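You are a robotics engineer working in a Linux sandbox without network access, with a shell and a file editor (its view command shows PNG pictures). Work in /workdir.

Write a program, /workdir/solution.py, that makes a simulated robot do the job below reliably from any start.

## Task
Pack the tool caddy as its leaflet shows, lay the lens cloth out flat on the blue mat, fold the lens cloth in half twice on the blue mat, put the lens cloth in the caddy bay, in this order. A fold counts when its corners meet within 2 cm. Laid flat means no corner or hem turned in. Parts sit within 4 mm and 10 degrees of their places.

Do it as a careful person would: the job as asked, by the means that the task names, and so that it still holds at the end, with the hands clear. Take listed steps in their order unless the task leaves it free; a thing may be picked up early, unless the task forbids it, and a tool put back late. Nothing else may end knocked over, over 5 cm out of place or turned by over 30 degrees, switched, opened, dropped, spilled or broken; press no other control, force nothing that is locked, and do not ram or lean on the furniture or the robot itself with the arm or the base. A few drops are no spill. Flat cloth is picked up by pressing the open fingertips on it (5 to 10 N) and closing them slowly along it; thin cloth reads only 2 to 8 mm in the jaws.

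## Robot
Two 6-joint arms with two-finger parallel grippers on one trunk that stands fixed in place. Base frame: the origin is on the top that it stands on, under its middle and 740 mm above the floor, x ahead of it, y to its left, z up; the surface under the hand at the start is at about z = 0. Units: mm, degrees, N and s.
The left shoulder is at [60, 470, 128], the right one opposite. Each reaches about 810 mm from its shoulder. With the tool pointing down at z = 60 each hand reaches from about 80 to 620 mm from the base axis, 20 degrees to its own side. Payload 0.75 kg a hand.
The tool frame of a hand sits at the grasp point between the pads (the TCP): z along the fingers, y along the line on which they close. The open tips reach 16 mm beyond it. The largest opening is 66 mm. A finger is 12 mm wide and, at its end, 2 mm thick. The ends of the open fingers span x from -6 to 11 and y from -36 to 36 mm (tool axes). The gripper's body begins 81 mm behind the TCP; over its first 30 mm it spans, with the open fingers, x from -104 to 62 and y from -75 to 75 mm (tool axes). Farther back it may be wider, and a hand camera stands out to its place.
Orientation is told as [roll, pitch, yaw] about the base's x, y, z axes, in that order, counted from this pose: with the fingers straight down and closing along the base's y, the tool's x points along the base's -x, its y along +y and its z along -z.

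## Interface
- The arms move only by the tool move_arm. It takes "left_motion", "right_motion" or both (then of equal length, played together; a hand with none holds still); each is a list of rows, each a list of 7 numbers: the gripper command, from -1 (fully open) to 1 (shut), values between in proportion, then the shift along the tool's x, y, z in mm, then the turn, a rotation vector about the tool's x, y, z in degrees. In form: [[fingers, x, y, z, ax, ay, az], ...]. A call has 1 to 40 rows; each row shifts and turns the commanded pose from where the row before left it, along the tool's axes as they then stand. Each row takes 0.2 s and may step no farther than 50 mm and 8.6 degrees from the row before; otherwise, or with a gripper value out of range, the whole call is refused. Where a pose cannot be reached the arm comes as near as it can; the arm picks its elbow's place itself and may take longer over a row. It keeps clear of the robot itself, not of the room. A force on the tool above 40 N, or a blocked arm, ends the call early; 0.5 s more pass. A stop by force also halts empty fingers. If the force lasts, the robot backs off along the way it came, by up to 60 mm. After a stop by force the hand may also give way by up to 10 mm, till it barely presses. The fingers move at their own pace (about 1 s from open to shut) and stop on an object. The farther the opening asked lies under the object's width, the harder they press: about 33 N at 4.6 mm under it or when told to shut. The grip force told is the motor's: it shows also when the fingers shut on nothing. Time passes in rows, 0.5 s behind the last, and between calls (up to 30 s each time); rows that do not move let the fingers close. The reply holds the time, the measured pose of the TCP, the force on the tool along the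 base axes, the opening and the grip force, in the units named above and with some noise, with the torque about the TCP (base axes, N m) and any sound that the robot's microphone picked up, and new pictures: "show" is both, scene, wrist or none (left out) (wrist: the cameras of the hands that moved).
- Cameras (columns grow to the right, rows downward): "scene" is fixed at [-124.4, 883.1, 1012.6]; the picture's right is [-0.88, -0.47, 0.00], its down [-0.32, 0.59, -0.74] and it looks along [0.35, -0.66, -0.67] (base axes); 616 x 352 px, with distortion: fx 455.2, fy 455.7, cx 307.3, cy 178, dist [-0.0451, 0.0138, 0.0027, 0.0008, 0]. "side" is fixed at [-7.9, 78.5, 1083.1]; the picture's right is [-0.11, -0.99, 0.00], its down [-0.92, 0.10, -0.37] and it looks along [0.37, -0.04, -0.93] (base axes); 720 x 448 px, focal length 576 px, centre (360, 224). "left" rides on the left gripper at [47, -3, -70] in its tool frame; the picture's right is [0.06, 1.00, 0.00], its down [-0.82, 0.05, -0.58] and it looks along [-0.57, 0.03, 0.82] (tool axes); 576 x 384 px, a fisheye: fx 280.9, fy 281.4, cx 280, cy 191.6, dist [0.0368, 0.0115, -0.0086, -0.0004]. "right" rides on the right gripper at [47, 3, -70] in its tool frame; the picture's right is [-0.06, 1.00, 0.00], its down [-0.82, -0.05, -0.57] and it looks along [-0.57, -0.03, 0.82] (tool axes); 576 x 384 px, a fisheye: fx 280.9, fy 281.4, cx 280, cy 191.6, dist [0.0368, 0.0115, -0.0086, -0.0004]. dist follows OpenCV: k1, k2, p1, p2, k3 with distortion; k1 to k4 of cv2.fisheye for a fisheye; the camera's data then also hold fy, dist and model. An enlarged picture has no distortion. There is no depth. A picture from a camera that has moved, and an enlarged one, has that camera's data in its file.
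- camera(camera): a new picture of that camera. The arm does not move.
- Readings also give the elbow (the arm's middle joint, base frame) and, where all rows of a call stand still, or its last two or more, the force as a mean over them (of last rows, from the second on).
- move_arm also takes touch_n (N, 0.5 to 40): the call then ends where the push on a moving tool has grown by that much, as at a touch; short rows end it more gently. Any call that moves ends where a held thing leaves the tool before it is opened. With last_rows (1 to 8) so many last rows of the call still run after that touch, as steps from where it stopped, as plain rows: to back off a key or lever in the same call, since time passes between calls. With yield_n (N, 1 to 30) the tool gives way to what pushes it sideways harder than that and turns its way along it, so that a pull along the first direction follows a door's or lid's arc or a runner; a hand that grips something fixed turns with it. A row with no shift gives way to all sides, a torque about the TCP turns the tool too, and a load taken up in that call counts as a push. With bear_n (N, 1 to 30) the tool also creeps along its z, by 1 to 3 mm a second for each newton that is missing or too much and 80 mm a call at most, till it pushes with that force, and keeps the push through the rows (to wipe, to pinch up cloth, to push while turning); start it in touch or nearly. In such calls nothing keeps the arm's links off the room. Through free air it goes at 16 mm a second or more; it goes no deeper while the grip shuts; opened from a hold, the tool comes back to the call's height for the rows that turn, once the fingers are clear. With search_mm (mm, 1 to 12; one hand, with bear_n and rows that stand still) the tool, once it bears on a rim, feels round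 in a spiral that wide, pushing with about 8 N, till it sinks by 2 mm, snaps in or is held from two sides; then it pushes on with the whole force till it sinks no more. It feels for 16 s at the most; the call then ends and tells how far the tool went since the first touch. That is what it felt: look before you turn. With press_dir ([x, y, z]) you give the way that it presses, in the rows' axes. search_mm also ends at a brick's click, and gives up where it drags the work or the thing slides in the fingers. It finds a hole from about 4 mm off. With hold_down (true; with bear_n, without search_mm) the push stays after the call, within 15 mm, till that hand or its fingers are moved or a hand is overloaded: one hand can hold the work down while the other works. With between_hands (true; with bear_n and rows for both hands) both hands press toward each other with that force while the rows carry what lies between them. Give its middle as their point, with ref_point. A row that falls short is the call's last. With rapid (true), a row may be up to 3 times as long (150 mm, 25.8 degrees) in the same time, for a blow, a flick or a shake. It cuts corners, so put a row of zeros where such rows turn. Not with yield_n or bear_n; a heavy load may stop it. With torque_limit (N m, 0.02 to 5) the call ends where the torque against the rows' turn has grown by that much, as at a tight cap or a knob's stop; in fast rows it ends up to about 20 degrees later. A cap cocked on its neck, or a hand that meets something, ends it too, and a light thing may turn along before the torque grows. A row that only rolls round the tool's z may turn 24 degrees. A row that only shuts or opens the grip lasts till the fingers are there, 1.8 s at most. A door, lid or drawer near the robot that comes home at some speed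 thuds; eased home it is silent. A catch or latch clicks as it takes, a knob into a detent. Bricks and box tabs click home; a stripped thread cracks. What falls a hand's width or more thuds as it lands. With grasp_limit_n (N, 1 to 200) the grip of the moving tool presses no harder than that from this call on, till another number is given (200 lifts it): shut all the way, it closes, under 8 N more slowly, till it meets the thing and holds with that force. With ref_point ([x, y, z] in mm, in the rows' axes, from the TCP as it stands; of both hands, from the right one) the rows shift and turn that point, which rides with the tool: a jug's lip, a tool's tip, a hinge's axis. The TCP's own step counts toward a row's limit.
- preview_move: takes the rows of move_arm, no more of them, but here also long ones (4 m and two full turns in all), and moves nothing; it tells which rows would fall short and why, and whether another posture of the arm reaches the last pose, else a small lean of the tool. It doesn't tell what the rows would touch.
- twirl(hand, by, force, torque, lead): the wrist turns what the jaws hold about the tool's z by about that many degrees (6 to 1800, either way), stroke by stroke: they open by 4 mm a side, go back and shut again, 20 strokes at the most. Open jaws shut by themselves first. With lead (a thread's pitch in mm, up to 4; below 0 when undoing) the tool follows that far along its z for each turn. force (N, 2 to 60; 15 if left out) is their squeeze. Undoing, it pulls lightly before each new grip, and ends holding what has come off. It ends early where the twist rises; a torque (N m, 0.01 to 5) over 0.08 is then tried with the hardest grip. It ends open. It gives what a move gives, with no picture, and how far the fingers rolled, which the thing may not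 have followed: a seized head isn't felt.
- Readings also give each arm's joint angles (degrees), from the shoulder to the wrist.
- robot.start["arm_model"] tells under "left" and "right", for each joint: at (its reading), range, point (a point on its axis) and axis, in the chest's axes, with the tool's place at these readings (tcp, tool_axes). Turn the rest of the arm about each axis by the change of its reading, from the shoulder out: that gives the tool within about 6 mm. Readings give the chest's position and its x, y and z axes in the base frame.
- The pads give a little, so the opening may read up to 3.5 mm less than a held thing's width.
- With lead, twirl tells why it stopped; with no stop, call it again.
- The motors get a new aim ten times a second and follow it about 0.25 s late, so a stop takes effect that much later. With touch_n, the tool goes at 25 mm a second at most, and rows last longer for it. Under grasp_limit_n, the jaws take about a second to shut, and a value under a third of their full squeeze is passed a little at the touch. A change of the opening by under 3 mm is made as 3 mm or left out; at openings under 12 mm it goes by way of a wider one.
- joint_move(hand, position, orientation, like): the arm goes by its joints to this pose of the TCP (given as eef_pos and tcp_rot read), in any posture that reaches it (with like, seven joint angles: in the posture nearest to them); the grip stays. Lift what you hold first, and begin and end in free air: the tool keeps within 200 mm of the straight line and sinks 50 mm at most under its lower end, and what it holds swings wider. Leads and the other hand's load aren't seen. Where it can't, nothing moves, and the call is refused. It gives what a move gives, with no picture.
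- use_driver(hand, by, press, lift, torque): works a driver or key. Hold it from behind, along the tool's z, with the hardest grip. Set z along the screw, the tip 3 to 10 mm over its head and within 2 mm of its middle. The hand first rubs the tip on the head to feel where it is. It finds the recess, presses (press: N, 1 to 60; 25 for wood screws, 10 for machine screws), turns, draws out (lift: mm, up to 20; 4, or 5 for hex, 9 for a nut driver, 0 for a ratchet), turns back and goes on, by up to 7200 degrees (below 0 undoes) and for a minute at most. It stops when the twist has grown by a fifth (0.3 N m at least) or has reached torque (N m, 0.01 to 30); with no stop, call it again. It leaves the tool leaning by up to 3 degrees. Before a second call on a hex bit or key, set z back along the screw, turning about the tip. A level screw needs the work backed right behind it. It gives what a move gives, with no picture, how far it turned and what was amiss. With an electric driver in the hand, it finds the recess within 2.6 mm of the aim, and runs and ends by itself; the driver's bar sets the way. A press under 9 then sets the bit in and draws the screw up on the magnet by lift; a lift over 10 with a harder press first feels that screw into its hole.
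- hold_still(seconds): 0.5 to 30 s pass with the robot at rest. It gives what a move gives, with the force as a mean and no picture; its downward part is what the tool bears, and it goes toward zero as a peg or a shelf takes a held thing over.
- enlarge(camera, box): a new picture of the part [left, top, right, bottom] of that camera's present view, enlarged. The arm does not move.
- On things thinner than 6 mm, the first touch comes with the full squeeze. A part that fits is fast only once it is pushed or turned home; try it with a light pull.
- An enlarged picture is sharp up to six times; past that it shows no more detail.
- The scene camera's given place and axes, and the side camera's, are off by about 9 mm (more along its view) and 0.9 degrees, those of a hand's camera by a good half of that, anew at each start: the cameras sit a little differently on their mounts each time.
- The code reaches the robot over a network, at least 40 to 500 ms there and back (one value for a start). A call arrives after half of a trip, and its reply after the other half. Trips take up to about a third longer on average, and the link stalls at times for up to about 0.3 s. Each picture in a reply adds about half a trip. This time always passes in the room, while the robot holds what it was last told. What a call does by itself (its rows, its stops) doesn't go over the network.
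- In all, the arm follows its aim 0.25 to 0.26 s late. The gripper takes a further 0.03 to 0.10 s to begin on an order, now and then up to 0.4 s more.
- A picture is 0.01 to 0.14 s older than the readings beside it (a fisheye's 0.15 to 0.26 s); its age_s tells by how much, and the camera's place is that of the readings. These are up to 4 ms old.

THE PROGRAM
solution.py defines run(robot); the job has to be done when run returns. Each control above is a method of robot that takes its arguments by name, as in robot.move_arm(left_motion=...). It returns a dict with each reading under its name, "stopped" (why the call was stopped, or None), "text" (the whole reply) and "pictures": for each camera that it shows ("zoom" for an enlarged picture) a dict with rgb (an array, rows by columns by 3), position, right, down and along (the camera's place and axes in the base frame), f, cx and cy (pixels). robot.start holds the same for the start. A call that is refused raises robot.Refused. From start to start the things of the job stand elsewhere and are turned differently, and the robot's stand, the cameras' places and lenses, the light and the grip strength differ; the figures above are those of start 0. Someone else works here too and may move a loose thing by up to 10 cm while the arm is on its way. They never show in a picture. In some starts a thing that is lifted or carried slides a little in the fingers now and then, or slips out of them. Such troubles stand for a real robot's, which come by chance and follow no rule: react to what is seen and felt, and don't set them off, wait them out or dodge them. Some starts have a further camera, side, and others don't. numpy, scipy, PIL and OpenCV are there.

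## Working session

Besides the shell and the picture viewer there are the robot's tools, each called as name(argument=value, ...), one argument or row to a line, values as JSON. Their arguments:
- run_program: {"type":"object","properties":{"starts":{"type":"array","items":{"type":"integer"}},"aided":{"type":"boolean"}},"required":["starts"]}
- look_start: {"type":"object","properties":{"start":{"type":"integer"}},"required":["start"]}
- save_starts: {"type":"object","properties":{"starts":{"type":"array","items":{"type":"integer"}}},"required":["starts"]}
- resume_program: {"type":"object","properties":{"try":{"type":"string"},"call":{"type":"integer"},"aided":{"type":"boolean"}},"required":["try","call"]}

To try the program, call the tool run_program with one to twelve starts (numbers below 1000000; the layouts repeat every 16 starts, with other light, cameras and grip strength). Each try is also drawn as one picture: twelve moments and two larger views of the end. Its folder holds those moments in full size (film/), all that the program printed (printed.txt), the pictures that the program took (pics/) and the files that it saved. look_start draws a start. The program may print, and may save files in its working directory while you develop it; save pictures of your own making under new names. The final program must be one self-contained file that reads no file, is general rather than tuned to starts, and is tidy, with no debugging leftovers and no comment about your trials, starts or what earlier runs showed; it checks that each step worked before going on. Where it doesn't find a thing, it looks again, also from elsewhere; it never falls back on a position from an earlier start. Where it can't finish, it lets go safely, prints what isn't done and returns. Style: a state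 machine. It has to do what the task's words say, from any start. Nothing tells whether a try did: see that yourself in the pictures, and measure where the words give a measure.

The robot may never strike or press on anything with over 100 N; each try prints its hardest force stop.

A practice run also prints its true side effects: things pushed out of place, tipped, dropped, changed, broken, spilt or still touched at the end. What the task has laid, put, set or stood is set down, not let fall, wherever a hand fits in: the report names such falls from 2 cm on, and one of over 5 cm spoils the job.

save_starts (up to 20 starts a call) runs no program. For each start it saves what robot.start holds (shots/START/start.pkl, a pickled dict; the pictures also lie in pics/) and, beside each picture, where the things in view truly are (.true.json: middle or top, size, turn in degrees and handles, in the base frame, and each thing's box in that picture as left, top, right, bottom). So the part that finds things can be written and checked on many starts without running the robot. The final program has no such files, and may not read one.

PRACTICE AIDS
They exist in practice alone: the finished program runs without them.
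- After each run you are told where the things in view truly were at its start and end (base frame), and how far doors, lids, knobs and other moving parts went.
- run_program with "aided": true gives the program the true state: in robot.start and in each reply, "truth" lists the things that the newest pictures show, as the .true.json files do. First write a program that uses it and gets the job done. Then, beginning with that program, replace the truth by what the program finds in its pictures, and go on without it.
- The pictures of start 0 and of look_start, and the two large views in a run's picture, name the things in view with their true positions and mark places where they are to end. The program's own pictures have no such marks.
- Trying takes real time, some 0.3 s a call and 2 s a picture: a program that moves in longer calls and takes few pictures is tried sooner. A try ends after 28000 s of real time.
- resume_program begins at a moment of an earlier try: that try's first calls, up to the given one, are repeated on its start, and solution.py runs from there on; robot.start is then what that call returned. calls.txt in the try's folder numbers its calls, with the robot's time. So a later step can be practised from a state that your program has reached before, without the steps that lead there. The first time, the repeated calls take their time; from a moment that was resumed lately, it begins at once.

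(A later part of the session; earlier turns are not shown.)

run_program(
  starts=[104,105,106,107,108,109,110,111,112,113,114,115],
  aided=true,
)

```text
start 104: the program ran to its end; ended at 1077 s after 309 calls; force stops 1, the hardest at 40 N; side effects: none; picture: runs/049_start104/film.png
truly, at the start (base frame, mm): solder pump middle [470.0, -367.0, 11.0], turned 78.0 degrees; tip pack middle [584.0, -387.0, 17.0], turned -149.0 degrees; pocket multimeter middle [124.0, -284.0, 15.0], turned 83.0 degrees; meter battery middle [560.0, -307.0, 24.0], turned -111.0 degrees; meter battery middle [500.0, -496.0, 24.0], turned 76.0 degrees; flux bottle middle [313.0, -312.0, 39.0], turned 57.0 degrees; solder spool middle [238.0, -386.0, 15.0], turned 105.0 degrees; tip cleaner middle [534.0, -448.0, 14.0], turned 95.0 degrees; wire spool middle [319.0, -378.0, 17.0], turned -98.0 degrees; wire spool middle [373.0, -300.0, 17.0], turned -118.0 degrees; lens cloth middle [325.0, -490.0, 11.0], its own corners [[203.0, -441.0, 1.0], [212.0, -553.0, 1.0], [451.0, -521.0, 1.0], [439.0, -443.0, 1.0]], 42% lying open; blue mat top [370.0, 140.0, 2.0], turned -90.0 degrees; caddy bay top [482.0, -140.0, 7.0], turned -90.0 degrees; brown mailer right back ear middle [401.0, 502.0, 2.0], turned to 0.0 degrees (shut 90.0, open 0.0); brown mailer right wall top middle [320.0, 460.0, 2.0], turned to 0.0 degrees (shut 90.0, open 0.0); brown mailer right outer wall middle [320.0, 493.0, 2.0], turned to -0.0 degrees (shut 90.0, open 0.0)
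truly, at the end (base frame, mm): solder pump middle [239.0, -116.0, 23.0], turned -91.0 degrees; tip pack middle [238.0, -217.0, 29.0], turned -90.0 degrees; pocket multimeter middle [293.0, -89.0, 27.0], turned -90.0 degrees; meter battery middle [295.0, -149.0, 36.0], turned -88.0 degrees; meter battery middle [294.0, -182.0, 36.0], turned 90.0 degrees; flux bottle middle [295.0, -218.0, 51.0], turned 67.0 degrees; solder spool middle [363.0, -65.0, 27.0], turned 137.0 degrees; tip cleaner middle [362.0, -119.0, 26.0], turned 145.0 degrees; wire spool middle [361.0, -169.0, 29.0], turned -67.0 degrees; wire spool middle [362.0, -217.0, 29.0], turned -109.0 degrees; lens cloth middle [233.0, 96.0, 10.0], its own corners [[236.0, 109.0, 3.0], [228.0, 87.0, 6.0], [266.0, 118.0, 31.0], [236.0, 113.0, 3.0]], 29% lying open; blue mat top [370.0, 140.0, 2.0], turned -90.0 degrees; caddy bay top [482.0, -140.0, 7.0], turned -90.0 degrees; tool caddy middle [392.0, -140.0, 14.0], turned -90.0 degrees; relay box middle [270.0, 345.0, 11.0], turned -90.0 degrees; diode box middle [380.0, 345.0, 11.0], turned -86.0 degrees
truly, parts that move: brown mailer right back ear turns from 90 (shut) to 0 (open) degrees: 0 at the start, 0 to 0 on the way, 0 at the end; brown mailer right wall top turns from 90 (shut) to 0 (open) degrees: 0 at the start, 0 to 0 on the way, 0 at the end; brown mailer right outer wall turns from 90 (shut) to 0 (open) degrees: -0 at the start, -0 to -0 on the way, -0 at the end; brown mailer right inner wall turns from 90 (shut) to 0 (open) degrees: 0 at the start, 0 to 0 on the way, 0 at the end
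FAILED the corners of the cloth's second fold do not meet
{'survey': 2, 'red spool': 3, 'fold once': 2} 1076

start 105: the program ran to its end; ended at 954 s after 303 calls; force stops 0; side effects: none; picture: runs/049_start105/film.png
truly, at the start (base frame, mm): solder pump middle [666.0, -552.0, 11.0], turned -173.0 degrees; tip pack middle [323.0, -399.0, 17.0], turned -56.0 degrees; pocket multimeter middle [221.0, -340.0, 15.0], turned -83.0 degrees; meter battery middle [703.0, -411.0, 24.0], turned 19.0 degrees; meter battery middle [469.0, -289.0, 24.0], turned 171.0 degrees; flux bottle middle [572.0, -417.0, 39.0], turned 147.0 degrees; solder spool middle [321.0, -322.0, 15.0], turned -98.0 degrees; tip cleaner middle [405.0, -302.0, 14.0], turned 167.0 degrees; wire spool middle [474.0, -343.0, 17.0], turned 62.0 degrees; wire spool middle [107.0, -250.0, 17.0], turned 90.0 degrees; lens cloth middle [342.0, -510.0, 11.0], its own corners [[214.0, -480.0, 1.0], [240.0, -589.0, 1.0], [471.0, -519.0, 1.0], [447.0, -444.0, 1.0]], 42% lying open; blue mat top [370.0, 140.0, 2.0], turned -90.0 degrees; caddy bay top [482.0, -140.0, 7.0], turned -90.0 degrees; tool caddy middle [392.0, -140.0, 14.0], turned -90.0 degrees; relay box middle [270.0, 345.0, 11.0], turned -90.0 degrees; diode box middle [380.0, 345.0, 11.0], turned -86.0 degrees
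truly, at the end (base frame, mm): solder pump middle [238.0, -117.0, 23.0], turned -90.0 degrees; tip pack middle [240.0, -216.0, 29.0], turned -90.0 degrees; pocket multimeter middle [294.0, -87.0, 27.0], turned -90.0 degrees; meter battery middle [295.0, -150.0, 36.0], turned 89.0 degrees; meter battery middle [293.0, -182.0, 36.0], turned -90.0 degrees; flux bottle middle [294.0, -218.0, 51.0], turned 177.0 degrees; solder spool middle [363.0, -65.0, 27.0], turned -68.0 degrees; tip cleaner middle [361.0, -120.0, 26.0], turned -164.0 degrees; wire spool middle [361.0, -170.0, 29.0], turned 52.0 degrees; wire spool middle [363.0, -216.0, 29.0], turned 59.0 degrees; lens cloth middle [357.0, 42.0, 7.0], its own corners [[237.0, 109.0, 3.0], [472.0, 77.0, 6.0], [471.0, 58.0, 20.0], [250.0, 106.0, 9.0]], 46% lying open; blue mat top [370.0, 140.0, 2.0], turned -90.0 degrees; caddy bay top [482.0, -140.0, 7.0], turned -90.0 degrees; tool caddy middle [392.0, -140.0, 14.0], turned -90.0 degrees; relay box middle [270.0, 345.0, 11.0], turned -90.0 degrees; diode box middle [380.0, 345.0, 11.0], turned -86.0 degrees
truly, parts that move: brown mailer right inner wall turns from 90 (shut) to 0 (open) degrees: 0 at the start, 0 to 0 on the way, 0 at the end; brown mailer right wall top turns from 90 (shut) to 0 (open) degrees: 0 at the start, 0 to 0 on the way, 0 at the end; brown mailer right outer wall turns from 90 (shut) to 0 (open) degrees: -0 at the start, -0 to -0 on the way, -0 at the end
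FAILED the folded cloth's far end is out of reach
{'left battery': 2, 'fold twice': 3} 953

start 106: the program ran to its end; ended at 1013 s after 335 calls; force stops 0; side effects: none; picture: runs/049_start106/film.png
truly, at the start (base frame, mm): solder pump middle [454.0, -391.0, 11.0], turned -110.0 degrees; tip pack middle [677.0, -612.0, 17.0], turned -11.0 degrees; pocket multimeter middle [246.0, -396.0, 15.0], turned -95.0 degrees; meter battery middle [545.0, -490.0, 24.0], turned -90.0 degrees; meter battery middle [504.0, -570.0, 24.0], turned 35.0 degrees; flux bottle middle [529.0, -356.0, 39.0], turned 111.0 degrees; solder spool middle [171.0, -322.0, 15.0], turned -121.0 degrees; tip cleaner middle [320.0, -366.0, 14.0], turned -164.0 degrees; wire spool middle [383.0, -432.0, 17.0], turned -123.0 degrees; wire spool middle [643.0, -500.0, 17.0], turned -51.0 degrees; lens cloth middle [322.0, -588.0, 11.0], its own corners [[198.0, -543.0, 1.0], [212.0, -655.0, 1.0], [449.0, -612.0, 1.0], [433.0, -534.0, 1.0]], 42% lying open; blue mat top [370.0, 90.0, 2.0], turned -90.0 degrees; caddy bay top [482.0, -190.0, 7.0], turned -90.0 degrees; brown mailer right back ear middle [401.0, 452.0, 2.0], turned to 0.0 degrees (shut 90.0, open 0.0); brown mailer right outer wall middle [320.0, 443.0, 2.0], turned to -0.0 degrees (shut 90.0, open 0.0); brown mailer right lid wing middle [485.0, 462.0, 2.0], turned to 0.0 degrees (shut 90.0, open 0.0)
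truly, at the end (base frame, mm): solder pump middle [216.0, -225.0, 23.0], turned -100.0 degrees; tip pack middle [198.0, -324.0, 29.0], turned 80.0 degrees; pocket multimeter middle [275.0, -206.0, 27.0], turned -100.0 degrees; meter battery middle [259.0, -297.0, 36.0], turned -99.0 degrees; meter battery middle [263.0, -267.0, 36.0], turned 81.0 degrees; flux bottle middle [253.0, -335.0, 51.0], turned 129.0 degrees; solder spool middle [345.0, -194.0, 27.0], turned -142.0 degrees; tip cleaner middle [336.0, -248.0, 26.0], turned -164.0 degrees; wire spool middle [328.0, -297.0, 29.0], turned -81.0 degrees; wire spool middle [321.0, -344.0, 29.0], turned -30.0 degrees; lens cloth middle [364.0, -79.0, 12.0], its own corners [[373.0, 15.0, 16.0], [497.0, -63.0, 3.0], [402.0, -171.0, 1.0], [228.0, -53.0, 3.0]], 44% lying open; blue mat top [370.0, 90.0, 2.0], turned -90.0 degrees; caddy bay top [451.0, -287.0, 7.0], turned -100.0 degrees; tool caddy middle [362.0, -272.0, 14.0], turned -100.0 degrees; diode box middle [380.0, 295.0, 11.0], turned -86.0 degrees; relay box middle [270.0, 295.0, 11.0], turned -90.0 degrees
truly, parts that move: brown mailer right back ear turns from 90 (shut) to 0 (open) degrees: 0 at the start, 0 to 0 on the way, 0 at the end; brown mailer right outer wall turns from 90 (shut) to 0 (open) degrees: -0 at the start, -0 to -0 on the way, -0 at the end; brown mailer right lid wing turns from 90 (shut) to 0 (open) degrees: 0 at the start, 0 to 0 on the way, 0 at the end; brown mailer right wall top turns from 90 (shut) to 0 (open) degrees: 0 at the start, 0 to 0 on the way, 0 at the end; brown mailer right inner wall turns from 90 (shut) to 0 (open) degrees: 0 at the start, 0 to 0 on the way, 0 at the end
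FAILED the folded cloth's far end is out of reach
{'smooth': 2} 1012

start 107: the program ran to its end; ended at 1058 s after 381 calls; force stops 0; side effects: none; picture: runs/049_start107/film.png
truly, at the start (base frame, mm): solder pump middle [515.0, -421.0, 11.0], turned -103.0 degrees; tip pack middle [507.0, -288.0, 17.0], turned 39.0 degrees; pocket multimeter middle [235.0, -405.0, 15.0], turned -176.0 degrees; meter battery middle [461.0, -546.0, 24.0], turned 19.0 degrees; meter battery middle [437.0, -305.0, 24.0], turned -179.0 degrees; flux bottle middle [627.0, -496.0, 39.0], turned 161.0 degrees; solder spool middle [362.0, -303.0, 15.0], turned 58.0 degrees; tip cleaner middle [428.0, -408.0, 14.0], turned -114.0 degrees; wire spool middle [698.0, -419.0, 17.0], turned 56.0 degrees; wire spool middle [146.0, -327.0, 17.0], turned 158.0 degrees; lens cloth middle [325.0, -490.0, 11.0], its own corners [[203.0, -441.0, 1.0], [212.0, -553.0, 1.0], [451.0, -521.0, 1.0], [439.0, -443.0, 1.0]], 42% lying open; blue mat top [370.0, 140.0, 2.0], turned -90.0 degrees; caddy bay top [482.0, -140.0, 7.0], turned -90.0 degrees; brown mailer right back ear middle [401.0, 502.0, 2.0], turned to 0.0 degrees (shut 90.0, open 0.0); brown mailer right wall top middle [320.0, 460.0, 2.0], turned to 0.0 degrees (shut 90.0, open 0.0); brown mailer right outer wall middle [320.0, 493.0, 2.0], turned to -0.0 degrees (shut 90.0, open 0.0)
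truly, at the end (base frame, mm): solder pump middle [240.0, -118.0, 23.0], turned -90.0 degrees; tip pack middle [240.0, -217.0, 29.0], turned 91.0 degrees; pocket multimeter middle [294.0, -87.0, 27.0], turned -90.0 degrees; meter battery middle [293.0, -182.0, 36.0], turned 90.0 degrees; meter battery middle [293.0, -151.0, 36.0], turned -90.0 degrees; flux bottle middle [293.0, -218.0, 51.0], turned -154.0 degrees; solder spool middle [362.0, -66.0, 27.0], turned 87.0 degrees; tip cleaner middle [361.0, -120.0, 26.0], turned -86.0 degrees; wire spool middle [361.0, -169.0, 29.0], turned 85.0 degrees; wire spool middle [363.0, -216.0, 29.0], turned 110.0 degrees; lens cloth middle [475.0, -145.0, 13.0], its own corners [[522.0, -76.0, 13.0], [531.0, -107.0, 29.0], [524.0, -83.0, 14.0], [532.0, -92.0, 15.0]], 26% lying open; blue mat top [370.0, 140.0, 2.0], turned -90.0 degrees; caddy bay top [482.0, -140.0, 7.0], turned -90.0 degrees; brown mailer right inner wall middle [320.0, 428.0, 2.0], turned to 0.0 degrees (shut 90.0, open 0.0); brown mailer right wall top middle [320.0, 460.0, 2.0], turned to 0.0 degrees (shut 90.0, open 0.0); brown mailer right outer wall middle [320.0, 493.0, 2.0], turned to -0.0 degrees (shut 90.0, open 0.0)
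truly, parts that move: brown mailer right back ear turns from 90 (shut) to 0 (open) degrees: 0 at the start, 0 to 0 on the way, 0 at the end; brown mailer right wall top turns from 90 (shut) to 0 (open) degrees: 0 at the start, 0 to 0 on the way, 0 at the end; brown mailer right outer wall turns from 90 (shut) to 0 (open) degrees: -0 at the start, -0 to -0 on the way, -0 at the end; brown mailer right inner wall turns from 90 (shut) to 0 (open) degrees: 0 at the start, 0 to 0 on the way, 0 at the end; brown mailer right front ear turns from 90 (shut) to 0 (open) degrees: -0 at the start, -0 to -0 on the way, -0 at the end
{'survey': 3, 'black spool': 3, 'tip cleaner': 2, 'fold twice': 3} 1058

start 108: the program ran to its end; ended at 1834 s after 605 calls; force stops 0; side effects: none; picture: runs/049_start108/film.png
truly, at the start (base frame, mm): solder pump middle [542.0, -578.0, 11.0], turned 16.0 degrees; tip pack middle [547.0, -420.0, 17.0], turned 83.0 degrees; pocket multimeter middle [87.0, -278.0, 15.0], turned 59.0 degrees; meter battery middle [470.0, -421.0, 24.0], turned -86.0 degrees; meter battery middle [500.0, -354.0, 24.0], turned 104.0 degrees; flux bottle middle [257.0, -342.0, 39.0], turned -131.0 degrees; solder spool middle [408.0, -321.0, 15.0], turned 68.0 degrees; tip cleaner middle [233.0, -406.0, 14.0], turned -5.0 degrees; wire spool middle [524.0, -305.0, 17.0], turned 17.0 degrees; wire spool middle [327.0, -391.0, 17.0], turned -122.0 degrees; lens cloth middle [300.0, -511.0, 12.0], its own corners [[175.0, -471.0, 1.0], [192.0, -582.0, 1.0], [428.0, -531.0, 1.0], [410.0, -454.0, 1.0]], 42% lying open; blue mat top [370.0, 140.0, 2.0], turned -90.0 degrees; caddy bay top [482.0, -140.0, 7.0], turned -90.0 degrees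; brown mailer right back ear middle [402.0, 501.0, 2.0], turned to 0.0 degrees (shut 90.0, open 0.0); brown mailer right wall top middle [320.0, 460.0, 2.0], turned to 0.0 degrees (shut 90.0, open 0.0); brown mailer right outer wall middle [320.0, 492.0, 2.0], turned to -0.0 degrees (shut 90.0, open 0.0)
truly, at the end (base frame, mm): solder pump middle [542.0, -578.0, 11.0], turned 16.0 degrees; tip pack middle [241.0, -214.0, 33.0], turned 180.0 degrees; pocket multimeter middle [295.0, -88.0, 27.0], turned -90.0 degrees; meter battery middle [294.0, -181.0, 36.0], turned -90.0 degrees; meter battery middle [294.0, -150.0, 36.0], turned 90.0 degrees; flux bottle middle [294.0, -219.0, 51.0], turned -122.0 degrees; solder spool middle [362.0, -64.0, 27.0], turned 98.0 degrees; tip cleaner middle [362.0, -119.0, 26.0], turned 25.0 degrees; wire spool middle [362.0, -169.0, 29.0], turned 47.0 degrees; wire spool middle [363.0, -216.0, 29.0], turned -93.0 degrees; lens cloth middle [253.0, 60.0, 8.0], its own corners [[195.0, 134.0, 11.0], [219.0, 102.0, 3.0], [247.0, 127.0, 3.0], [167.0, 102.0, 7.0]], 30% lying open; blue mat top [370.0, 140.0, 2.0], turned -90.0 degrees; caddy bay top [483.0, -139.0, 7.0], turned -90.0 degrees; tool caddy middle [393.0, -139.0, 14.0], turned -90.0 degrees; relay box middle [270.0, 345.0, 11.0], turned -90.0 degrees; diode box middle [380.0, 345.0, 11.0], turned -86.0 degrees
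truly, parts that move: brown mailer right back ear turns from 90 (shut) to 0 (open) degrees: 0 at the start, 0 to 0 on the way, 0 at the end; brown mailer right wall top turns from 90 (shut) to 0 (open) degrees: 0 at the start, 0 to 0 on the way, 0 at the end; brown mailer right outer wall turns from 90 (shut) to 0 (open) degrees: -0 at the start, -0 to -0 on the way, -0 at the end; brown mailer right inner wall turns from 90 (shut) to 0 (open) degrees: 0 at the start, 0 to 0 on the way, 0 at the end
FAILED a part for the caddy cannot be found
FAILED the corners of the cloth's second fold do not meet
{'survey': 9, 'tip pack*': 6, 'turn over': 2, 'even out': 3, 'fold twice': 2} 1833

start 109: the program ran to its end; ended at 811 s after 270 calls; force stops 0; side effects: none; picture: runs/049_start109/film.png
truly, at the start (base frame, mm): solder pump middle [306.0, -391.0, 11.0], turned -167.0 degrees; tip pack middle [590.0, -460.0, 17.0], turned 45.0 degrees; pocket multimeter middle [135.0, -301.0, 15.0], turned -106.0 degrees; meter battery middle [492.0, -474.0, 24.0], turned -98.0 degrees; meter battery middle [478.0, -556.0, 24.0], turned 100.0 degrees; flux bottle middle [468.0, -330.0, 39.0], turned -45.0 degrees; solder spool middle [303.0, -312.0, 15.0], turned -129.0 degrees; tip cleaner middle [470.0, -399.0, 14.0], turned -158.0 degrees; wire spool middle [542.0, -550.0, 17.0], turned 160.0 degrees; wire spool middle [397.0, -315.0, 17.0], turned 171.0 degrees; lens cloth middle [301.0, -526.0, 11.0], its own corners [[181.0, -470.0, 1.0], [186.0, -584.0, 1.0], [426.0, -559.0, 1.0], [417.0, -482.0, 1.0]], 42% lying open; blue mat top [370.0, 140.0, 2.0], turned -90.0 degrees; caddy bay top [482.0, -140.0, 7.0], turned -90.0 degrees; brown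 mailer right back ear middle [401.0, 502.0, 2.0], turned to 0.0 degrees (shut 90.0, open 0.0); brown mailer right wall top middle [320.0, 460.0, 2.0], turned to 0.0 degrees (shut 90.0, open 0.0); brown mailer right outer wall middle [320.0, 493.0, 2.0], turned to -0.0 degrees (shut 90.0, open 0.0)
truly, at the end (base frame, mm): solder pump middle [239.0, -117.0, 23.0], turned -90.0 degrees; tip pack middle [238.0, -217.0, 29.0], turned 89.0 degrees; pocket multimeter middle [295.0, -87.0, 27.0], turned -90.0 degrees; meter battery middle [295.0, -181.0, 36.0], turned -90.0 degrees; meter battery middle [294.0, -150.0, 36.0], turned 89.0 degrees; flux bottle middle [295.0, -218.0, 51.0], turned -15.0 degrees; solder spool middle [362.0, -65.0, 27.0], turned -123.0 degrees; tip cleaner middle [363.0, -118.0, 26.0], turned -107.0 degrees; wire spool middle [362.0, -170.0, 29.0], turned -149.0 degrees; wire spool middle [362.0, -217.0, 29.0], turned -179.0 degrees; lens cloth middle [358.0, 86.0, 9.0], its own corners [[226.0, 107.0, 8.0], [468.0, 105.0, 3.0], [444.0, 185.0, 10.0], [261.0, 141.0, 16.0]], 47% lying open; blue mat top [370.0, 140.0, 2.0], turned -90.0 degrees; caddy bay top [482.0, -140.0, 7.0], turned -90.0 degrees; tool caddy middle [392.0, -140.0, 14.0], turned -90.0 degrees; diode box middle [380.0, 345.0, 11.0], turned -86.0 degrees; clock leaflet middle [638.0, 100.0, 713.0], turned -90.0 degrees
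truly, parts that move: brown mailer right back ear turns from 90 (shut) to 0 (open) degrees: 0 at the start, 0 to 0 on the way, 0 at the end; brown mailer right wall top turns from 90 (shut) to 0 (open) degrees: 0 at the start, 0 to 0 on the way, 0 at the end; brown mailer right outer wall turns from 90 (shut) to 0 (open) degrees: -0 at the start, -0 to -0 on the way, -0 at the end; brown mailer right inner wall turns from 90 (shut) to 0 (open) degrees: 0 at the start, 0 to 0 on the way, 0 at the end
FAILED the folded cloth's far end is out of reach
{'solder spool': 2} 811

start 110: the program ran to its end; ended at 984 s after 313 calls; force stops 0; side effects: none; picture: runs/049_start110/film.png
truly, at the start (base frame, mm): solder pump middle [496.0, -361.0, 11.0], turned -86.0 degrees; tip pack middle [363.0, -299.0, 17.0], turned 78.0 degrees; pocket multimeter middle [131.0, -189.0, 15.0], turned -59.0 degrees; meter battery middle [634.0, -432.0, 24.0], turned -82.0 degrees; meter battery middle [579.0, -488.0, 24.0], turned -126.0 degrees; flux bottle middle [416.0, -305.0, 39.0], turned 49.0 degrees; solder spool middle [164.0, -296.0, 15.0], turned -92.0 degrees; tip cleaner middle [393.0, -405.0, 14.0], turned -141.0 degrees; wire spool middle [554.0, -356.0, 17.0], turned -2.0 degrees; wire spool middle [642.0, -568.0, 17.0], turned 12.0 degrees; lens cloth middle [302.0, -527.0, 11.0], its own corners [[187.0, -462.0, 1.0], [182.0, -575.0, 1.0], [423.0, -572.0, 1.0], [421.0, -494.0, 1.0]], 42% lying open; blue mat top [370.0, 140.0, 2.0], turned -90.0 degrees; caddy bay top [482.0, -140.0, 7.0], turned -90.0 degrees; brown mailer right back ear middle [401.0, 502.0, 2.0], turned to 0.0 degrees (shut 90.0, open 0.0); brown mailer right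 wall top middle [320.0, 460.0, 2.0], turned to 0.0 degrees (shut 90.0, open 0.0); brown mailer right outer wall middle [320.0, 493.0, 2.0], turned to -0.0 degrees (shut 90.0, open 0.0)
truly, at the end (base frame, mm): solder pump middle [240.0, -118.0, 24.0], turned -90.0 degrees; tip pack middle [238.0, -218.0, 29.0], turned 90.0 degrees; pocket multimeter middle [293.0, -89.0, 27.0], turned -90.0 degrees; meter battery middle [293.0, -151.0, 36.0], turned -90.0 degrees; meter battery middle [293.0, -182.0, 36.0], turned -90.0 degrees; flux bottle middle [294.0, -219.0, 51.0], turned 78.0 degrees; solder spool middle [362.0, -65.0, 27.0], turned -103.0 degrees; tip cleaner middle [363.0, -118.0, 26.0], turned -111.0 degrees; wire spool middle [361.0, -169.0, 29.0], turned 67.0 degrees; wire spool middle [361.0, -216.0, 29.0], turned 81.0 degrees; lens cloth middle [256.0, 63.0, 7.0], its own corners [[232.0, 109.0, 4.0], [206.0, 149.0, 15.0], [185.0, 138.0, 11.0], [241.0, 110.0, 5.0]], 34% lying open; blue mat top [370.0, 140.0, 2.0], turned -90.0 degrees; caddy bay top [482.0, -140.0, 7.0], turned -90.0 degrees; tool caddy middle [392.0, -140.0, 14.0], turned -90.0 degrees; relay box middle [270.0, 345.0, 11.0], turned -90.0 degrees; diode box middle [380.0, 345.0, 11.0], turned -86.0 degrees
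truly, parts that move: brown mailer right back ear turns from 90 (shut) to 0 (open) degrees: 0 at the start, 0 to 0 on the way, 0 at the end; brown mailer right wall top turns from 90 (shut) to 0 (open) degrees: 0 at the start, 0 to 0 on the way, 0 at the end; brown mailer right outer wall turns from 90 (shut) to 0 (open) degrees: -0 at the start, -0 to -0 on the way, -0 at the end; brown mailer right inner wall turns from 90 (shut) to 0 (open) degrees: 0 at the start, 0 to 0 on the way, 0 at the end
FAILED the corners of the cloth's second fold do not meet
{'multimeter*': 2} 984

start 111: the program ran to its end; ended at 885 s after 276 calls; force stops 0; side effects: none; picture: runs/049_start111/film.png
truly, at the start (base frame, mm): solder pump middle [483.0, -425.0, 11.0], turned 87.0 degrees; tip pack middle [420.0, -367.0, 17.0], turned -88.0 degrees; pocket multimeter middle [269.0, -393.0, 15.0], turned 170.0 degrees; meter battery middle [558.0, -426.0, 24.0], turned 104.0 degrees; meter battery middle [578.0, -537.0, 24.0], turned 144.0 degrees; flux bottle middle [309.0, -314.0, 39.0], turned 110.0 degrees; solder spool middle [180.0, -410.0, 15.0], turned -86.0 degrees; tip cleaner middle [43.0, -196.0, 14.0], turned -36.0 degrees; wire spool middle [431.0, -304.0, 17.0], turned -90.0 degrees; wire spool middle [355.0, -380.0, 17.0], turned -19.0 degrees; lens cloth middle [325.0, -490.0, 11.0], its own corners [[203.0, -441.0, 1.0], [212.0, -554.0, 1.0], [451.0, -521.0, 1.0], [439.0, -444.0, 1.0]], 42% lying open; blue mat top [370.0, 140.0, 2.0], turned -90.0 degrees; caddy bay top [482.0, -140.0, 7.0], turned -90.0 degrees; brown mailer right back ear middle [402.0, 501.0, 2.0], turned to 0.0 degrees (shut 90.0, open 0.0); brown mailer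 right wall top middle [320.0, 460.0, 2.0], turned to 0.0 degrees (shut 90.0, open 0.0); brown mailer right outer wall middle [320.0, 492.0, 2.0], turned to -0.0 degrees (shut 90.0, open 0.0)
truly, at the end (base frame, mm): solder pump middle [238.0, -118.0, 23.0], turned -90.0 degrees; tip pack middle [239.0, -218.0, 29.0], turned -90.0 degrees; pocket multimeter middle [294.0, -88.0, 27.0], turned -90.0 degrees; meter battery middle [293.0, -182.0, 36.0], turned 90.0 degrees; meter battery middle [293.0, -151.0, 36.0], turned -90.0 degrees; flux bottle middle [295.0, -219.0, 51.0], turned 120.0 degrees; solder spool middle [363.0, -65.0, 27.0], turned -57.0 degrees; tip cleaner middle [362.0, -120.0, 26.0], turned -86.0 degrees; wire spool middle [363.0, -168.0, 29.0], turned -80.0 degrees; wire spool middle [362.0, -217.0, 29.0], turned 11.0 degrees; lens cloth middle [288.0, 75.0, 10.0], its own corners [[229.0, 109.0, 3.0], [236.0, 61.0, 8.0], [240.0, 179.0, 5.0], [267.0, 152.0, 10.0]], 26% lying open; blue mat top [370.0, 140.0, 2.0], turned -90.0 degrees; caddy bay top [482.0, -140.0, 7.0], turned -90.0 degrees; tool caddy middle [392.0, -140.0, 14.0], turned -90.0 degrees; relay box middle [270.0, 345.0, 11.0], turned -90.0 degrees; diode box middle [380.0, 345.0, 11.0], turned -86.0 degrees
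truly, parts that move: brown mailer right back ear turns from 90 (shut) to 0 (open) degrees: 0 at the start, 0 to 0 on the way, 0 at the end; brown mailer right wall top turns from 90 (shut) to 0 (open) degrees: 0 at the start, 0 to 0 on the way, 0 at the end; brown mailer right outer wall turns from 90 (shut) to 0 (open) degrees: -0 at the start, -0 to -0 on the way, -0 at the end; brown mailer right inner wall turns from 90 (shut) to 0 (open) degrees: 0 at the start, 0 to 0 on the way, 0 at the end
FAILED the corners of the cloth's second fold do not meet
{'left battery': 2} 885

start 112: the program ran to its end; ended at 1188 s after 396 calls; force stops 0; side effects: none; picture: runs/049_start112/film.png
truly, at the start (base frame, mm): solder pump middle [511.0, -397.0, 11.0], turned 91.0 degrees; tip pack middle [489.0, -263.0, 17.0], turned 170.0 degrees; pocket multimeter middle [224.0, -276.0, 15.0], turned -86.0 degrees; meter battery middle [436.0, -285.0, 24.0], turned -5.0 degrees; meter battery middle [322.0, -268.0, 24.0], turned 44.0 degrees; flux bottle middle [621.0, -467.0, 39.0], turned 178.0 degrees; solder spool middle [91.0, -232.0, 15.0], turned -4.0 degrees; tip cleaner middle [152.0, -346.0, 14.0], turned 83.0 degrees; wire spool middle [394.0, -521.0, 17.0], turned -64.0 degrees; wire spool middle [548.0, -254.0, 17.0], turned -142.0 degrees; lens cloth middle [325.0, -440.0, 11.0], its own corners [[203.0, -391.0, 1.0], [212.0, -503.0, 1.0], [451.0, -471.0, 1.0], [439.0, -393.0, 1.0]], 42% lying open; blue mat top [370.0, 190.0, 2.0], turned -90.0 degrees; caddy bay top [482.0, -90.0, 7.0], turned -90.0 degrees; tool caddy middle [392.0, -90.0, 14.0], turned -90.0 degrees; caddy leaflet middle [692.0, -80.0, 133.0], turned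 -90.0 degrees
truly, at the end (base frame, mm): solder pump middle [239.0, -66.0, 23.0], turned -91.0 degrees; tip pack middle [240.0, -166.0, 29.0], turned 90.0 degrees; pocket multimeter middle [294.0, -37.0, 27.0], turned -90.0 degrees; meter battery middle [293.0, -131.0, 36.0], turned 90.0 degrees; meter battery middle [294.0, -100.0, 36.0], turned 90.0 degrees; flux bottle middle [295.0, -168.0, 51.0], turned -132.0 degrees; solder spool middle [361.0, -16.0, 27.0], turned -35.0 degrees; tip cleaner middle [362.0, -70.0, 26.0], turned 73.0 degrees; wire spool middle [363.0, -118.0, 29.0], turned -14.0 degrees; wire spool middle [361.0, -167.0, 29.0], turned -153.0 degrees; lens cloth middle [334.0, 100.0, 8.0], its own corners [[439.0, 141.0, 10.0], [223.0, 158.0, 3.0], [222.0, 150.0, 15.0], [441.0, 137.0, 12.0]], 43% lying open; blue mat top [370.0, 190.0, 2.0], turned -90.0 degrees; caddy bay top [482.0, -90.0, 7.0], turned -90.0 degrees; tool caddy middle [392.0, -90.0, 14.0], turned -90.0 degrees; diode box middle [380.0, 395.0, 11.0], turned -86.0 degrees; relay box middle [270.0, 395.0, 11.0], turned -90.0 degrees
truly, parts that move: brown mailer right inner wall turns from 90 (shut) to 0 (open) degrees: 0 at the start, 0 to 0 on the way, 0 at the end
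FAILED the cloth could not be folded a second time
{'turn over': 2, 'fold twice': 5} 1187

start 113: the program ran to its end; ended at 982 s after 330 calls; force stops 0; side effects: none; picture: runs/049_start113/film.png
truly, at the start (base frame, mm): solder pump middle [423.0, -408.0, 11.0], turned -97.0 degrees; tip pack middle [538.0, -457.0, 17.0], turned 162.0 degrees; pocket multimeter middle [241.0, -380.0, 15.0], turned -46.0 degrees; meter battery middle [639.0, -443.0, 24.0], turned -21.0 degrees; meter battery middle [577.0, -504.0, 24.0], turned -34.0 degrees; flux bottle middle [545.0, -391.0, 39.0], turned -72.0 degrees; solder spool middle [342.0, -369.0, 15.0], turned 3.0 degrees; tip cleaner middle [347.0, -437.0, 14.0], turned 28.0 degrees; wire spool middle [484.0, -615.0, 17.0], turned 62.0 degrees; wire spool middle [668.0, -599.0, 17.0], turned -53.0 degrees; lens cloth middle [302.0, -583.0, 9.0], its own corners [[179.0, -535.0, 1.0], [191.0, -646.0, 1.0], [429.0, -610.0, 1.0], [415.0, -529.0, 1.0]], 42% lying open; blue mat top [370.0, 90.0, 2.0], turned -90.0 degrees; caddy bay top [482.0, -190.0, 7.0], turned -90.0 degrees; brown mailer right back ear middle [401.0, 452.0, 2.0], turned to 0.0 degrees (shut 90.0, open 0.0); brown mailer right outer wall middle [320.0, 443.0, 2.0], turned to -0.0 degrees (shut 90.0, open 0.0); brown mailer right lid wing middle [485.0, 462.0, 2.0], turned to 0.0 degrees (shut 90.0, open 0.0)
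truly, at the end (base frame, mm): solder pump middle [239.0, -167.0, 23.0], turned -90.0 degrees; tip pack middle [240.0, -267.0, 29.0], turned 90.0 degrees; pocket multimeter middle [293.0, -138.0, 27.0], turned -90.0 degrees; meter battery middle [293.0, -201.0, 36.0], turned -90.0 degrees; meter battery middle [293.0, -232.0, 36.0], turned 90.0 degrees; flux bottle middle [293.0, -270.0, 51.0], turned -22.0 degrees; solder spool middle [361.0, -116.0, 27.0], turned 33.0 degrees; tip cleaner middle [362.0, -169.0, 26.0], turned 58.0 degrees; wire spool middle [362.0, -219.0, 29.0], turned 129.0 degrees; wire spool middle [362.0, -266.0, 29.0], turned -2.0 degrees; lens cloth middle [353.0, -6.0, 5.0], its own corners [[241.0, 66.0, 16.0], [463.0, 49.0, 5.0], [477.0, 9.0, 14.0], [245.0, 58.0, 18.0]], 51% lying open; blue mat top [370.0, 90.0, 2.0], turned -90.0 degrees; caddy bay top [482.0, -190.0, 7.0], turned -90.0 degrees; tool caddy middle [392.0, -190.0, 14.0], turned -90.0 degrees; relay box middle [270.0, 295.0, 11.0], turned -90.0 degrees; diode box middle [380.0, 295.0, 11.0], turned -86.0 degrees
truly, parts that move: brown mailer right back ear turns from 90 (shut) to 0 (open) degrees: 0 at the start, 0 to 0 on the way, 0 at the end; brown mailer right outer wall turns from 90 (shut) to 0 (open) degrees: -0 at the start, -0 to -0 on the way, -0 at the end; brown mailer right lid wing turns from 90 (shut) to 0 (open) degrees: 0 at the start, 0 to 0 on the way, 0 at the end; brown mailer right wall top turns from 90 (shut) to 0 (open) degrees: 0 at the start, 0 to 0 on the way, 0 at the end; brown mailer right inner wall turns from 90 (shut) to 0 (open) degrees: 0 at the start, 0 to 0 on the way, 0 at the end
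FAILED the folded cloth's far end is out of reach
{'red spool': 2, 'multimeter*': 2, 'even out': 3, 'fold twice': 2} 981

start 114: the program ran to its end; ended at 985 s after 325 calls; force stops 0; side effects: sc cloth is still touched; picture: runs/049_start114/film.png
truly, at the start (base frame, mm): solder pump middle [672.0, -514.0, 11.0], turned -151.0 degrees; tip pack middle [537.0, -615.0, 17.0], turned -52.0 degrees; pocket multimeter middle [335.0, -388.0, 15.0], turned -175.0 degrees; meter battery middle [278.0, -461.0, 24.0], turned -153.0 degrees; meter battery middle [532.0, -348.0, 24.0], turned -49.0 degrees; flux bottle middle [455.0, -382.0, 39.0], turned 19.0 degrees; solder spool middle [510.0, -482.0, 15.0], turned 141.0 degrees; tip cleaner middle [68.0, -244.0, 14.0], turned 169.0 degrees; wire spool middle [421.0, -461.0, 17.0], turned 30.0 degrees; wire spool middle [499.0, -559.0, 17.0], turned -15.0 degrees; lens cloth middle [309.0, -583.0, 11.0], its own corners [[191.0, -524.0, 1.0], [191.0, -637.0, 1.0], [432.0, -622.0, 1.0], [426.0, -541.0, 1.0]], 42% lying open; blue mat top [370.0, 90.0, 2.0], turned -90.0 degrees; caddy bay top [482.0, -190.0, 7.0], turned -90.0 degrees; brown mailer right back ear middle [402.0, 451.0, 2.0], turned to 0.0 degrees (shut 90.0, open 0.0); brown mailer right outer wall middle [320.0, 442.0, 2.0], turned to -0.0 degrees (shut 90.0, open 0.0); brown mailer right lid wing middle [485.0, 462.0, 2.0], turned to 0.0 degrees (shut 90.0, open 0.0)
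truly, at the end (base frame, mm): solder pump middle [239.0, -167.0, 23.0], turned -90.0 degrees; tip pack middle [238.0, -267.0, 29.0], turned -91.0 degrees; pocket multimeter middle [293.0, -139.0, 27.0], turned -90.0 degrees; meter battery middle [293.0, -232.0, 36.0], turned -90.0 degrees; meter battery middle [293.0, -200.0, 36.0], turned -90.0 degrees; flux bottle middle [294.0, -269.0, 51.0], turned 49.0 degrees; solder spool middle [362.0, -115.0, 27.0], turned -169.0 degrees; tip cleaner middle [361.0, -170.0, 26.0], turned 119.0 degrees; wire spool middle [362.0, -220.0, 29.0], turned 79.0 degrees; wire spool middle [362.0, -267.0, 29.0], turned 35.0 degrees; lens cloth middle [277.0, -271.0, 83.0], its own corners [[348.0, -201.0, 25.0], [229.0, -380.0, 122.0], [253.0, -375.0, 32.0], [343.0, -163.0, 33.0]], 30% lying open; blue mat top [370.0, 90.0, 2.0], turned -90.0 degrees; caddy bay top [482.0, -190.0, 7.0], turned -90.0 degrees; tool caddy middle [392.0, -190.0, 14.0], turned -90.0 degrees; relay box middle [270.0, 295.0, 11.0], turned -90.0 degrees; diode box middle [380.0, 295.0, 11.0], turned -86.0 degrees
truly, parts that move: brown mailer right back ear turns from 90 (shut) to 0 (open) degrees: 0 at the start, 0 to 0 on the way, 0 at the end; brown mailer right outer wall turns from 90 (shut) to 0 (open) degrees: -0 at the start, -0 to -0 on the way, -0 at the end; brown mailer right lid wing turns from 90 (shut) to 0 (open) degrees: 0 at the start, 0 to 0 on the way, 0 at the end; brown mailer right wall top turns from 90 (shut) to 0 (open) degrees: 0 at the start, 0 to 0 on the way, 0 at the end; brown mailer right inner wall turns from 90 (shut) to 0 (open) degrees: 0 at the start, 0 to 0 on the way, 0 at the end; brown mailer right front ear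 turns from 90 (shut) to 0 (open) degrees: -0 at the start, -0 to -0 on the way, -0 at the end
FAILED the cloth is not where it was put
{'even out': 3} 984

start 115: the program ran to its end; ended at 1154 s after 366 calls; force stops 0; side effects: none; picture: runs/049_start115/film.png
truly, at the start (base frame, mm): solder pump middle [458.0, -351.0, 11.0], turned -91.0 degrees; tip pack middle [428.0, -565.0, 17.0], turned 172.0 degrees; pocket multimeter middle [121.0, -300.0, 15.0], turned -65.0 degrees; meter battery middle [501.0, -455.0, 24.0], turned 43.0 degrees; meter battery middle [531.0, -319.0, 24.0], turned -20.0 degrees; flux bottle middle [398.0, -382.0, 39.0], turned 126.0 degrees; solder spool middle [323.0, -344.0, 15.0], turned 113.0 degrees; tip cleaner middle [507.0, -389.0, 14.0], turned 89.0 degrees; wire spool middle [353.0, -282.0, 17.0], turned -88.0 degrees; wire spool middle [652.0, -392.0, 17.0], turned 71.0 degrees; lens cloth middle [330.0, -523.0, 12.0], its own corners [[204.0, -484.0, 1.0], [224.0, -597.0, 1.0], [458.0, -540.0, 1.0], [439.0, -465.0, 1.0]], 42% lying open; blue mat top [370.0, 140.0, 2.0], turned -90.0 degrees; caddy bay top [482.0, -140.0, 7.0], turned -90.0 degrees; brown mailer right back ear middle [401.0, 502.0, 2.0], turned to 0.0 degrees (shut 90.0, open 0.0); brown mailer right wall top middle [320.0, 460.0, 2.0], turned to 0.0 degrees (shut 90.0, open 0.0); brown mailer right outer wall middle [320.0, 493.0, 2.0], turned to -0.0 degrees (shut 90.0, open 0.0)
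truly, at the end (base frame, mm): solder pump middle [239.0, -118.0, 23.0], turned -91.0 degrees; tip pack middle [238.0, -217.0, 29.0], turned -90.0 degrees; pocket multimeter middle [294.0, -88.0, 27.0], turned -90.0 degrees; meter battery middle [294.0, -180.0, 36.0], turned 90.0 degrees; meter battery middle [294.0, -150.0, 36.0], turned 90.0 degrees; flux bottle middle [294.0, -219.0, 51.0], turned 157.0 degrees; solder spool middle [362.0, -65.0, 27.0], turned 144.0 degrees; tip cleaner middle [362.0, -120.0, 26.0], turned -141.0 degrees; wire spool middle [362.0, -168.0, 29.0], turned -57.0 degrees; wire spool middle [362.0, -217.0, 29.0], turned 101.0 degrees; lens cloth middle [484.0, -142.0, 13.0], its own corners [[556.0, -82.0, 8.0], [541.0, -103.0, 8.0], [535.0, -102.0, 9.0], [535.0, -109.0, 17.0]], 27% lying open; blue mat top [370.0, 140.0, 2.0], turned -90.0 degrees; caddy bay top [482.0, -140.0, 7.0], turned -90.0 degrees; brown mailer right inner wall middle [320.0, 428.0, 2.0], turned to 0.0 degrees (shut 90.0, open 0.0); brown mailer right wall top middle [320.0, 460.0, 2.0], turned to 0.0 degrees (shut 90.0, open 0.0); brown mailer right outer wall middle [320.0, 493.0, 2.0], turned to -0.0 degrees (shut 90.0, open 0.0)
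truly, parts that move: brown mailer right back ear turns from 90 (shut) to 0 (open) degrees: 0 at the start, 0 to 0 on the way, 0 at the end; brown mailer right wall top turns from 90 (shut) to 0 (open) degrees: 0 at the start, 0 to 0 on the way, 0 at the end; brown mailer right outer wall turns from 90 (shut) to 0 (open) degrees: -0 at the start, -0 to -0 on the way, -0 at the end; brown mailer right inner wall turns from 90 (shut) to 0 (open) degrees: 0 at the start, 0 to 0 on the way, 0 at the end
{'turn over': 2, 'fold twice': 4} 1154
```

```bash
cd /workdir && python3 res.py 049 && ls && wc -l src/*.py
```

```text
04 0.95 n7,26 | F1 6,-1,10 10,-4,4 | F2 z3 0,4,3 -30,8,31 8,-22,6 (48/54) | [309] FAILED the corners of the cloth's second fol
05 0.98 F1 11,-1,5 7,-17,13 | X | F1 11,-3,6 0,-11,15 | X | F1 13,-3,6 -1,-19,14 | [303] FAILED the folded cloth's far end is out of 
06 0.98 F1 -145,-68,-13 -96,-108,-2 | [334] FAILED the folded cloth's far end is out of 
07 0.97 F1 16,2,8 2,-16,19 | F1 16,2,8 2,-16,19 | F1 16,2,8 2,-16,19 | F2 z5 -15,7,11 -5,-1,5 -27,-4,25 (27/33) | end z13 -16,10,15 -7,2,14 -31,9,29 (32/36)
08 0.99 [374] FAILED a part for the caddy cannot be found | F1 14,21,4 11,-15,16 | n-2,-28 | F1 18,24,4 15,-32,11 | n-6,-28 | F1 26,25,5 19,-46,2 | n-11,-29 | F1 27,25,5 14,-33,1 | X | F1 28,23,5 8,-32,2 | F2 z3 -28,24,3 52,0,7 24,32,11 (83/83) | [605] FAILED the corners of the cloth's second fol
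09 0.98 F1 35,34,8 -24,80,7 | [270] FAILED the folded cloth's far end is out of 
10 0.97 F1 5,-6,11 9,-15,-3 | F2 z4 -9,1,5 47,29,11 26,40,15 (62/62) | [313] FAILED the corners of the cloth's second fol
11 1.00 F1 38,34,12 -73,96,6 | F2 z3 -38,43,10 -11,70,5 -7,-48,8 (118/118) | [276] FAILED the corners of the cloth's second fol
12 0.95 F1 -8,-2,10 -5,-6,1 | X | F1 -3,-6,11 -9,-11,14 | X | F1 -3,-6,11 -12,-18,12 | X | F1 -2,-8,12 -4,-18,16 | X | F1 -1,-8,12 2,-4,2 | [396] FAILED the cloth could not be folded a secon
13 0.97 F1 -1,-7,1 2,-21,14 | n-11,-22 | F1 0,-8,1 5,-31,4 | n-9,-22 | F1 3,-8,3 4,-27,6 | n-14,-11 | F1 3,-8,3 2,-28,5 | X | F1 4,-8,2 14,-40,9 | [330] FAILED the folded cloth's far end is out of 
14 0.99 F1 -25,-14,1 -47,57,7 | n5,-45 | F1 -17,-54,9 -52,60,4 | n19,-23 | F1 -2,-76,10 -57,61,4 | n3,-24 | F1 -4,-83,10 -65,61,4 | [325] FAILED the cloth is not where it was put
15 0.99 F1 3,-7,1 -1,-14,1 | X | F1 3,-7,1 -8,-12,11 | X | F1 3,-7,1 -17,-11,7 | X | F1 3,-7,1 -25,-12,-4 | F2 z3 2,-3,3 -15,-11,13 5,6,6 (26/27) | end z8 1,-6,9 -6,-6,17 21,15,8 (34/35)
aik.py
ba.py
ba2.py
ba3.py
build.py
calls.py
cover.py
crops.py
dev
dry10.py
dryc.py
dryp.py
ed.py
err.py
f2.py
fake.py
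fing.py
fingfit.py
flat.py
fric.py
fric2.py
fric3.py
fric4.py
geo.py
go.sh
hdata.py
hev.py
kin.py
lay.py
lib.py
m.py
mont.py
off.py
pdata.py
pic.py
pics
res.py
runs
shots
solution.py
src
src_036
src_046
src_047
src_048
start0
t_cal.py
tmp
tune.py
tv.py
tv2.py
z.py
zc.py
   210 src/a_geometry.py
   216 src/b_vision.py
   450 src/c_robot.py
   231 src/d_fixtures.py
   179 src/e_parts.py
   111 src/f_workplace.py
   535 src/g_packing.py
   131 src/h_outline.py
   349 src/i_hands.py
   491 src/j_cloth.py
    26 src/k_main.py
  2929 total
```

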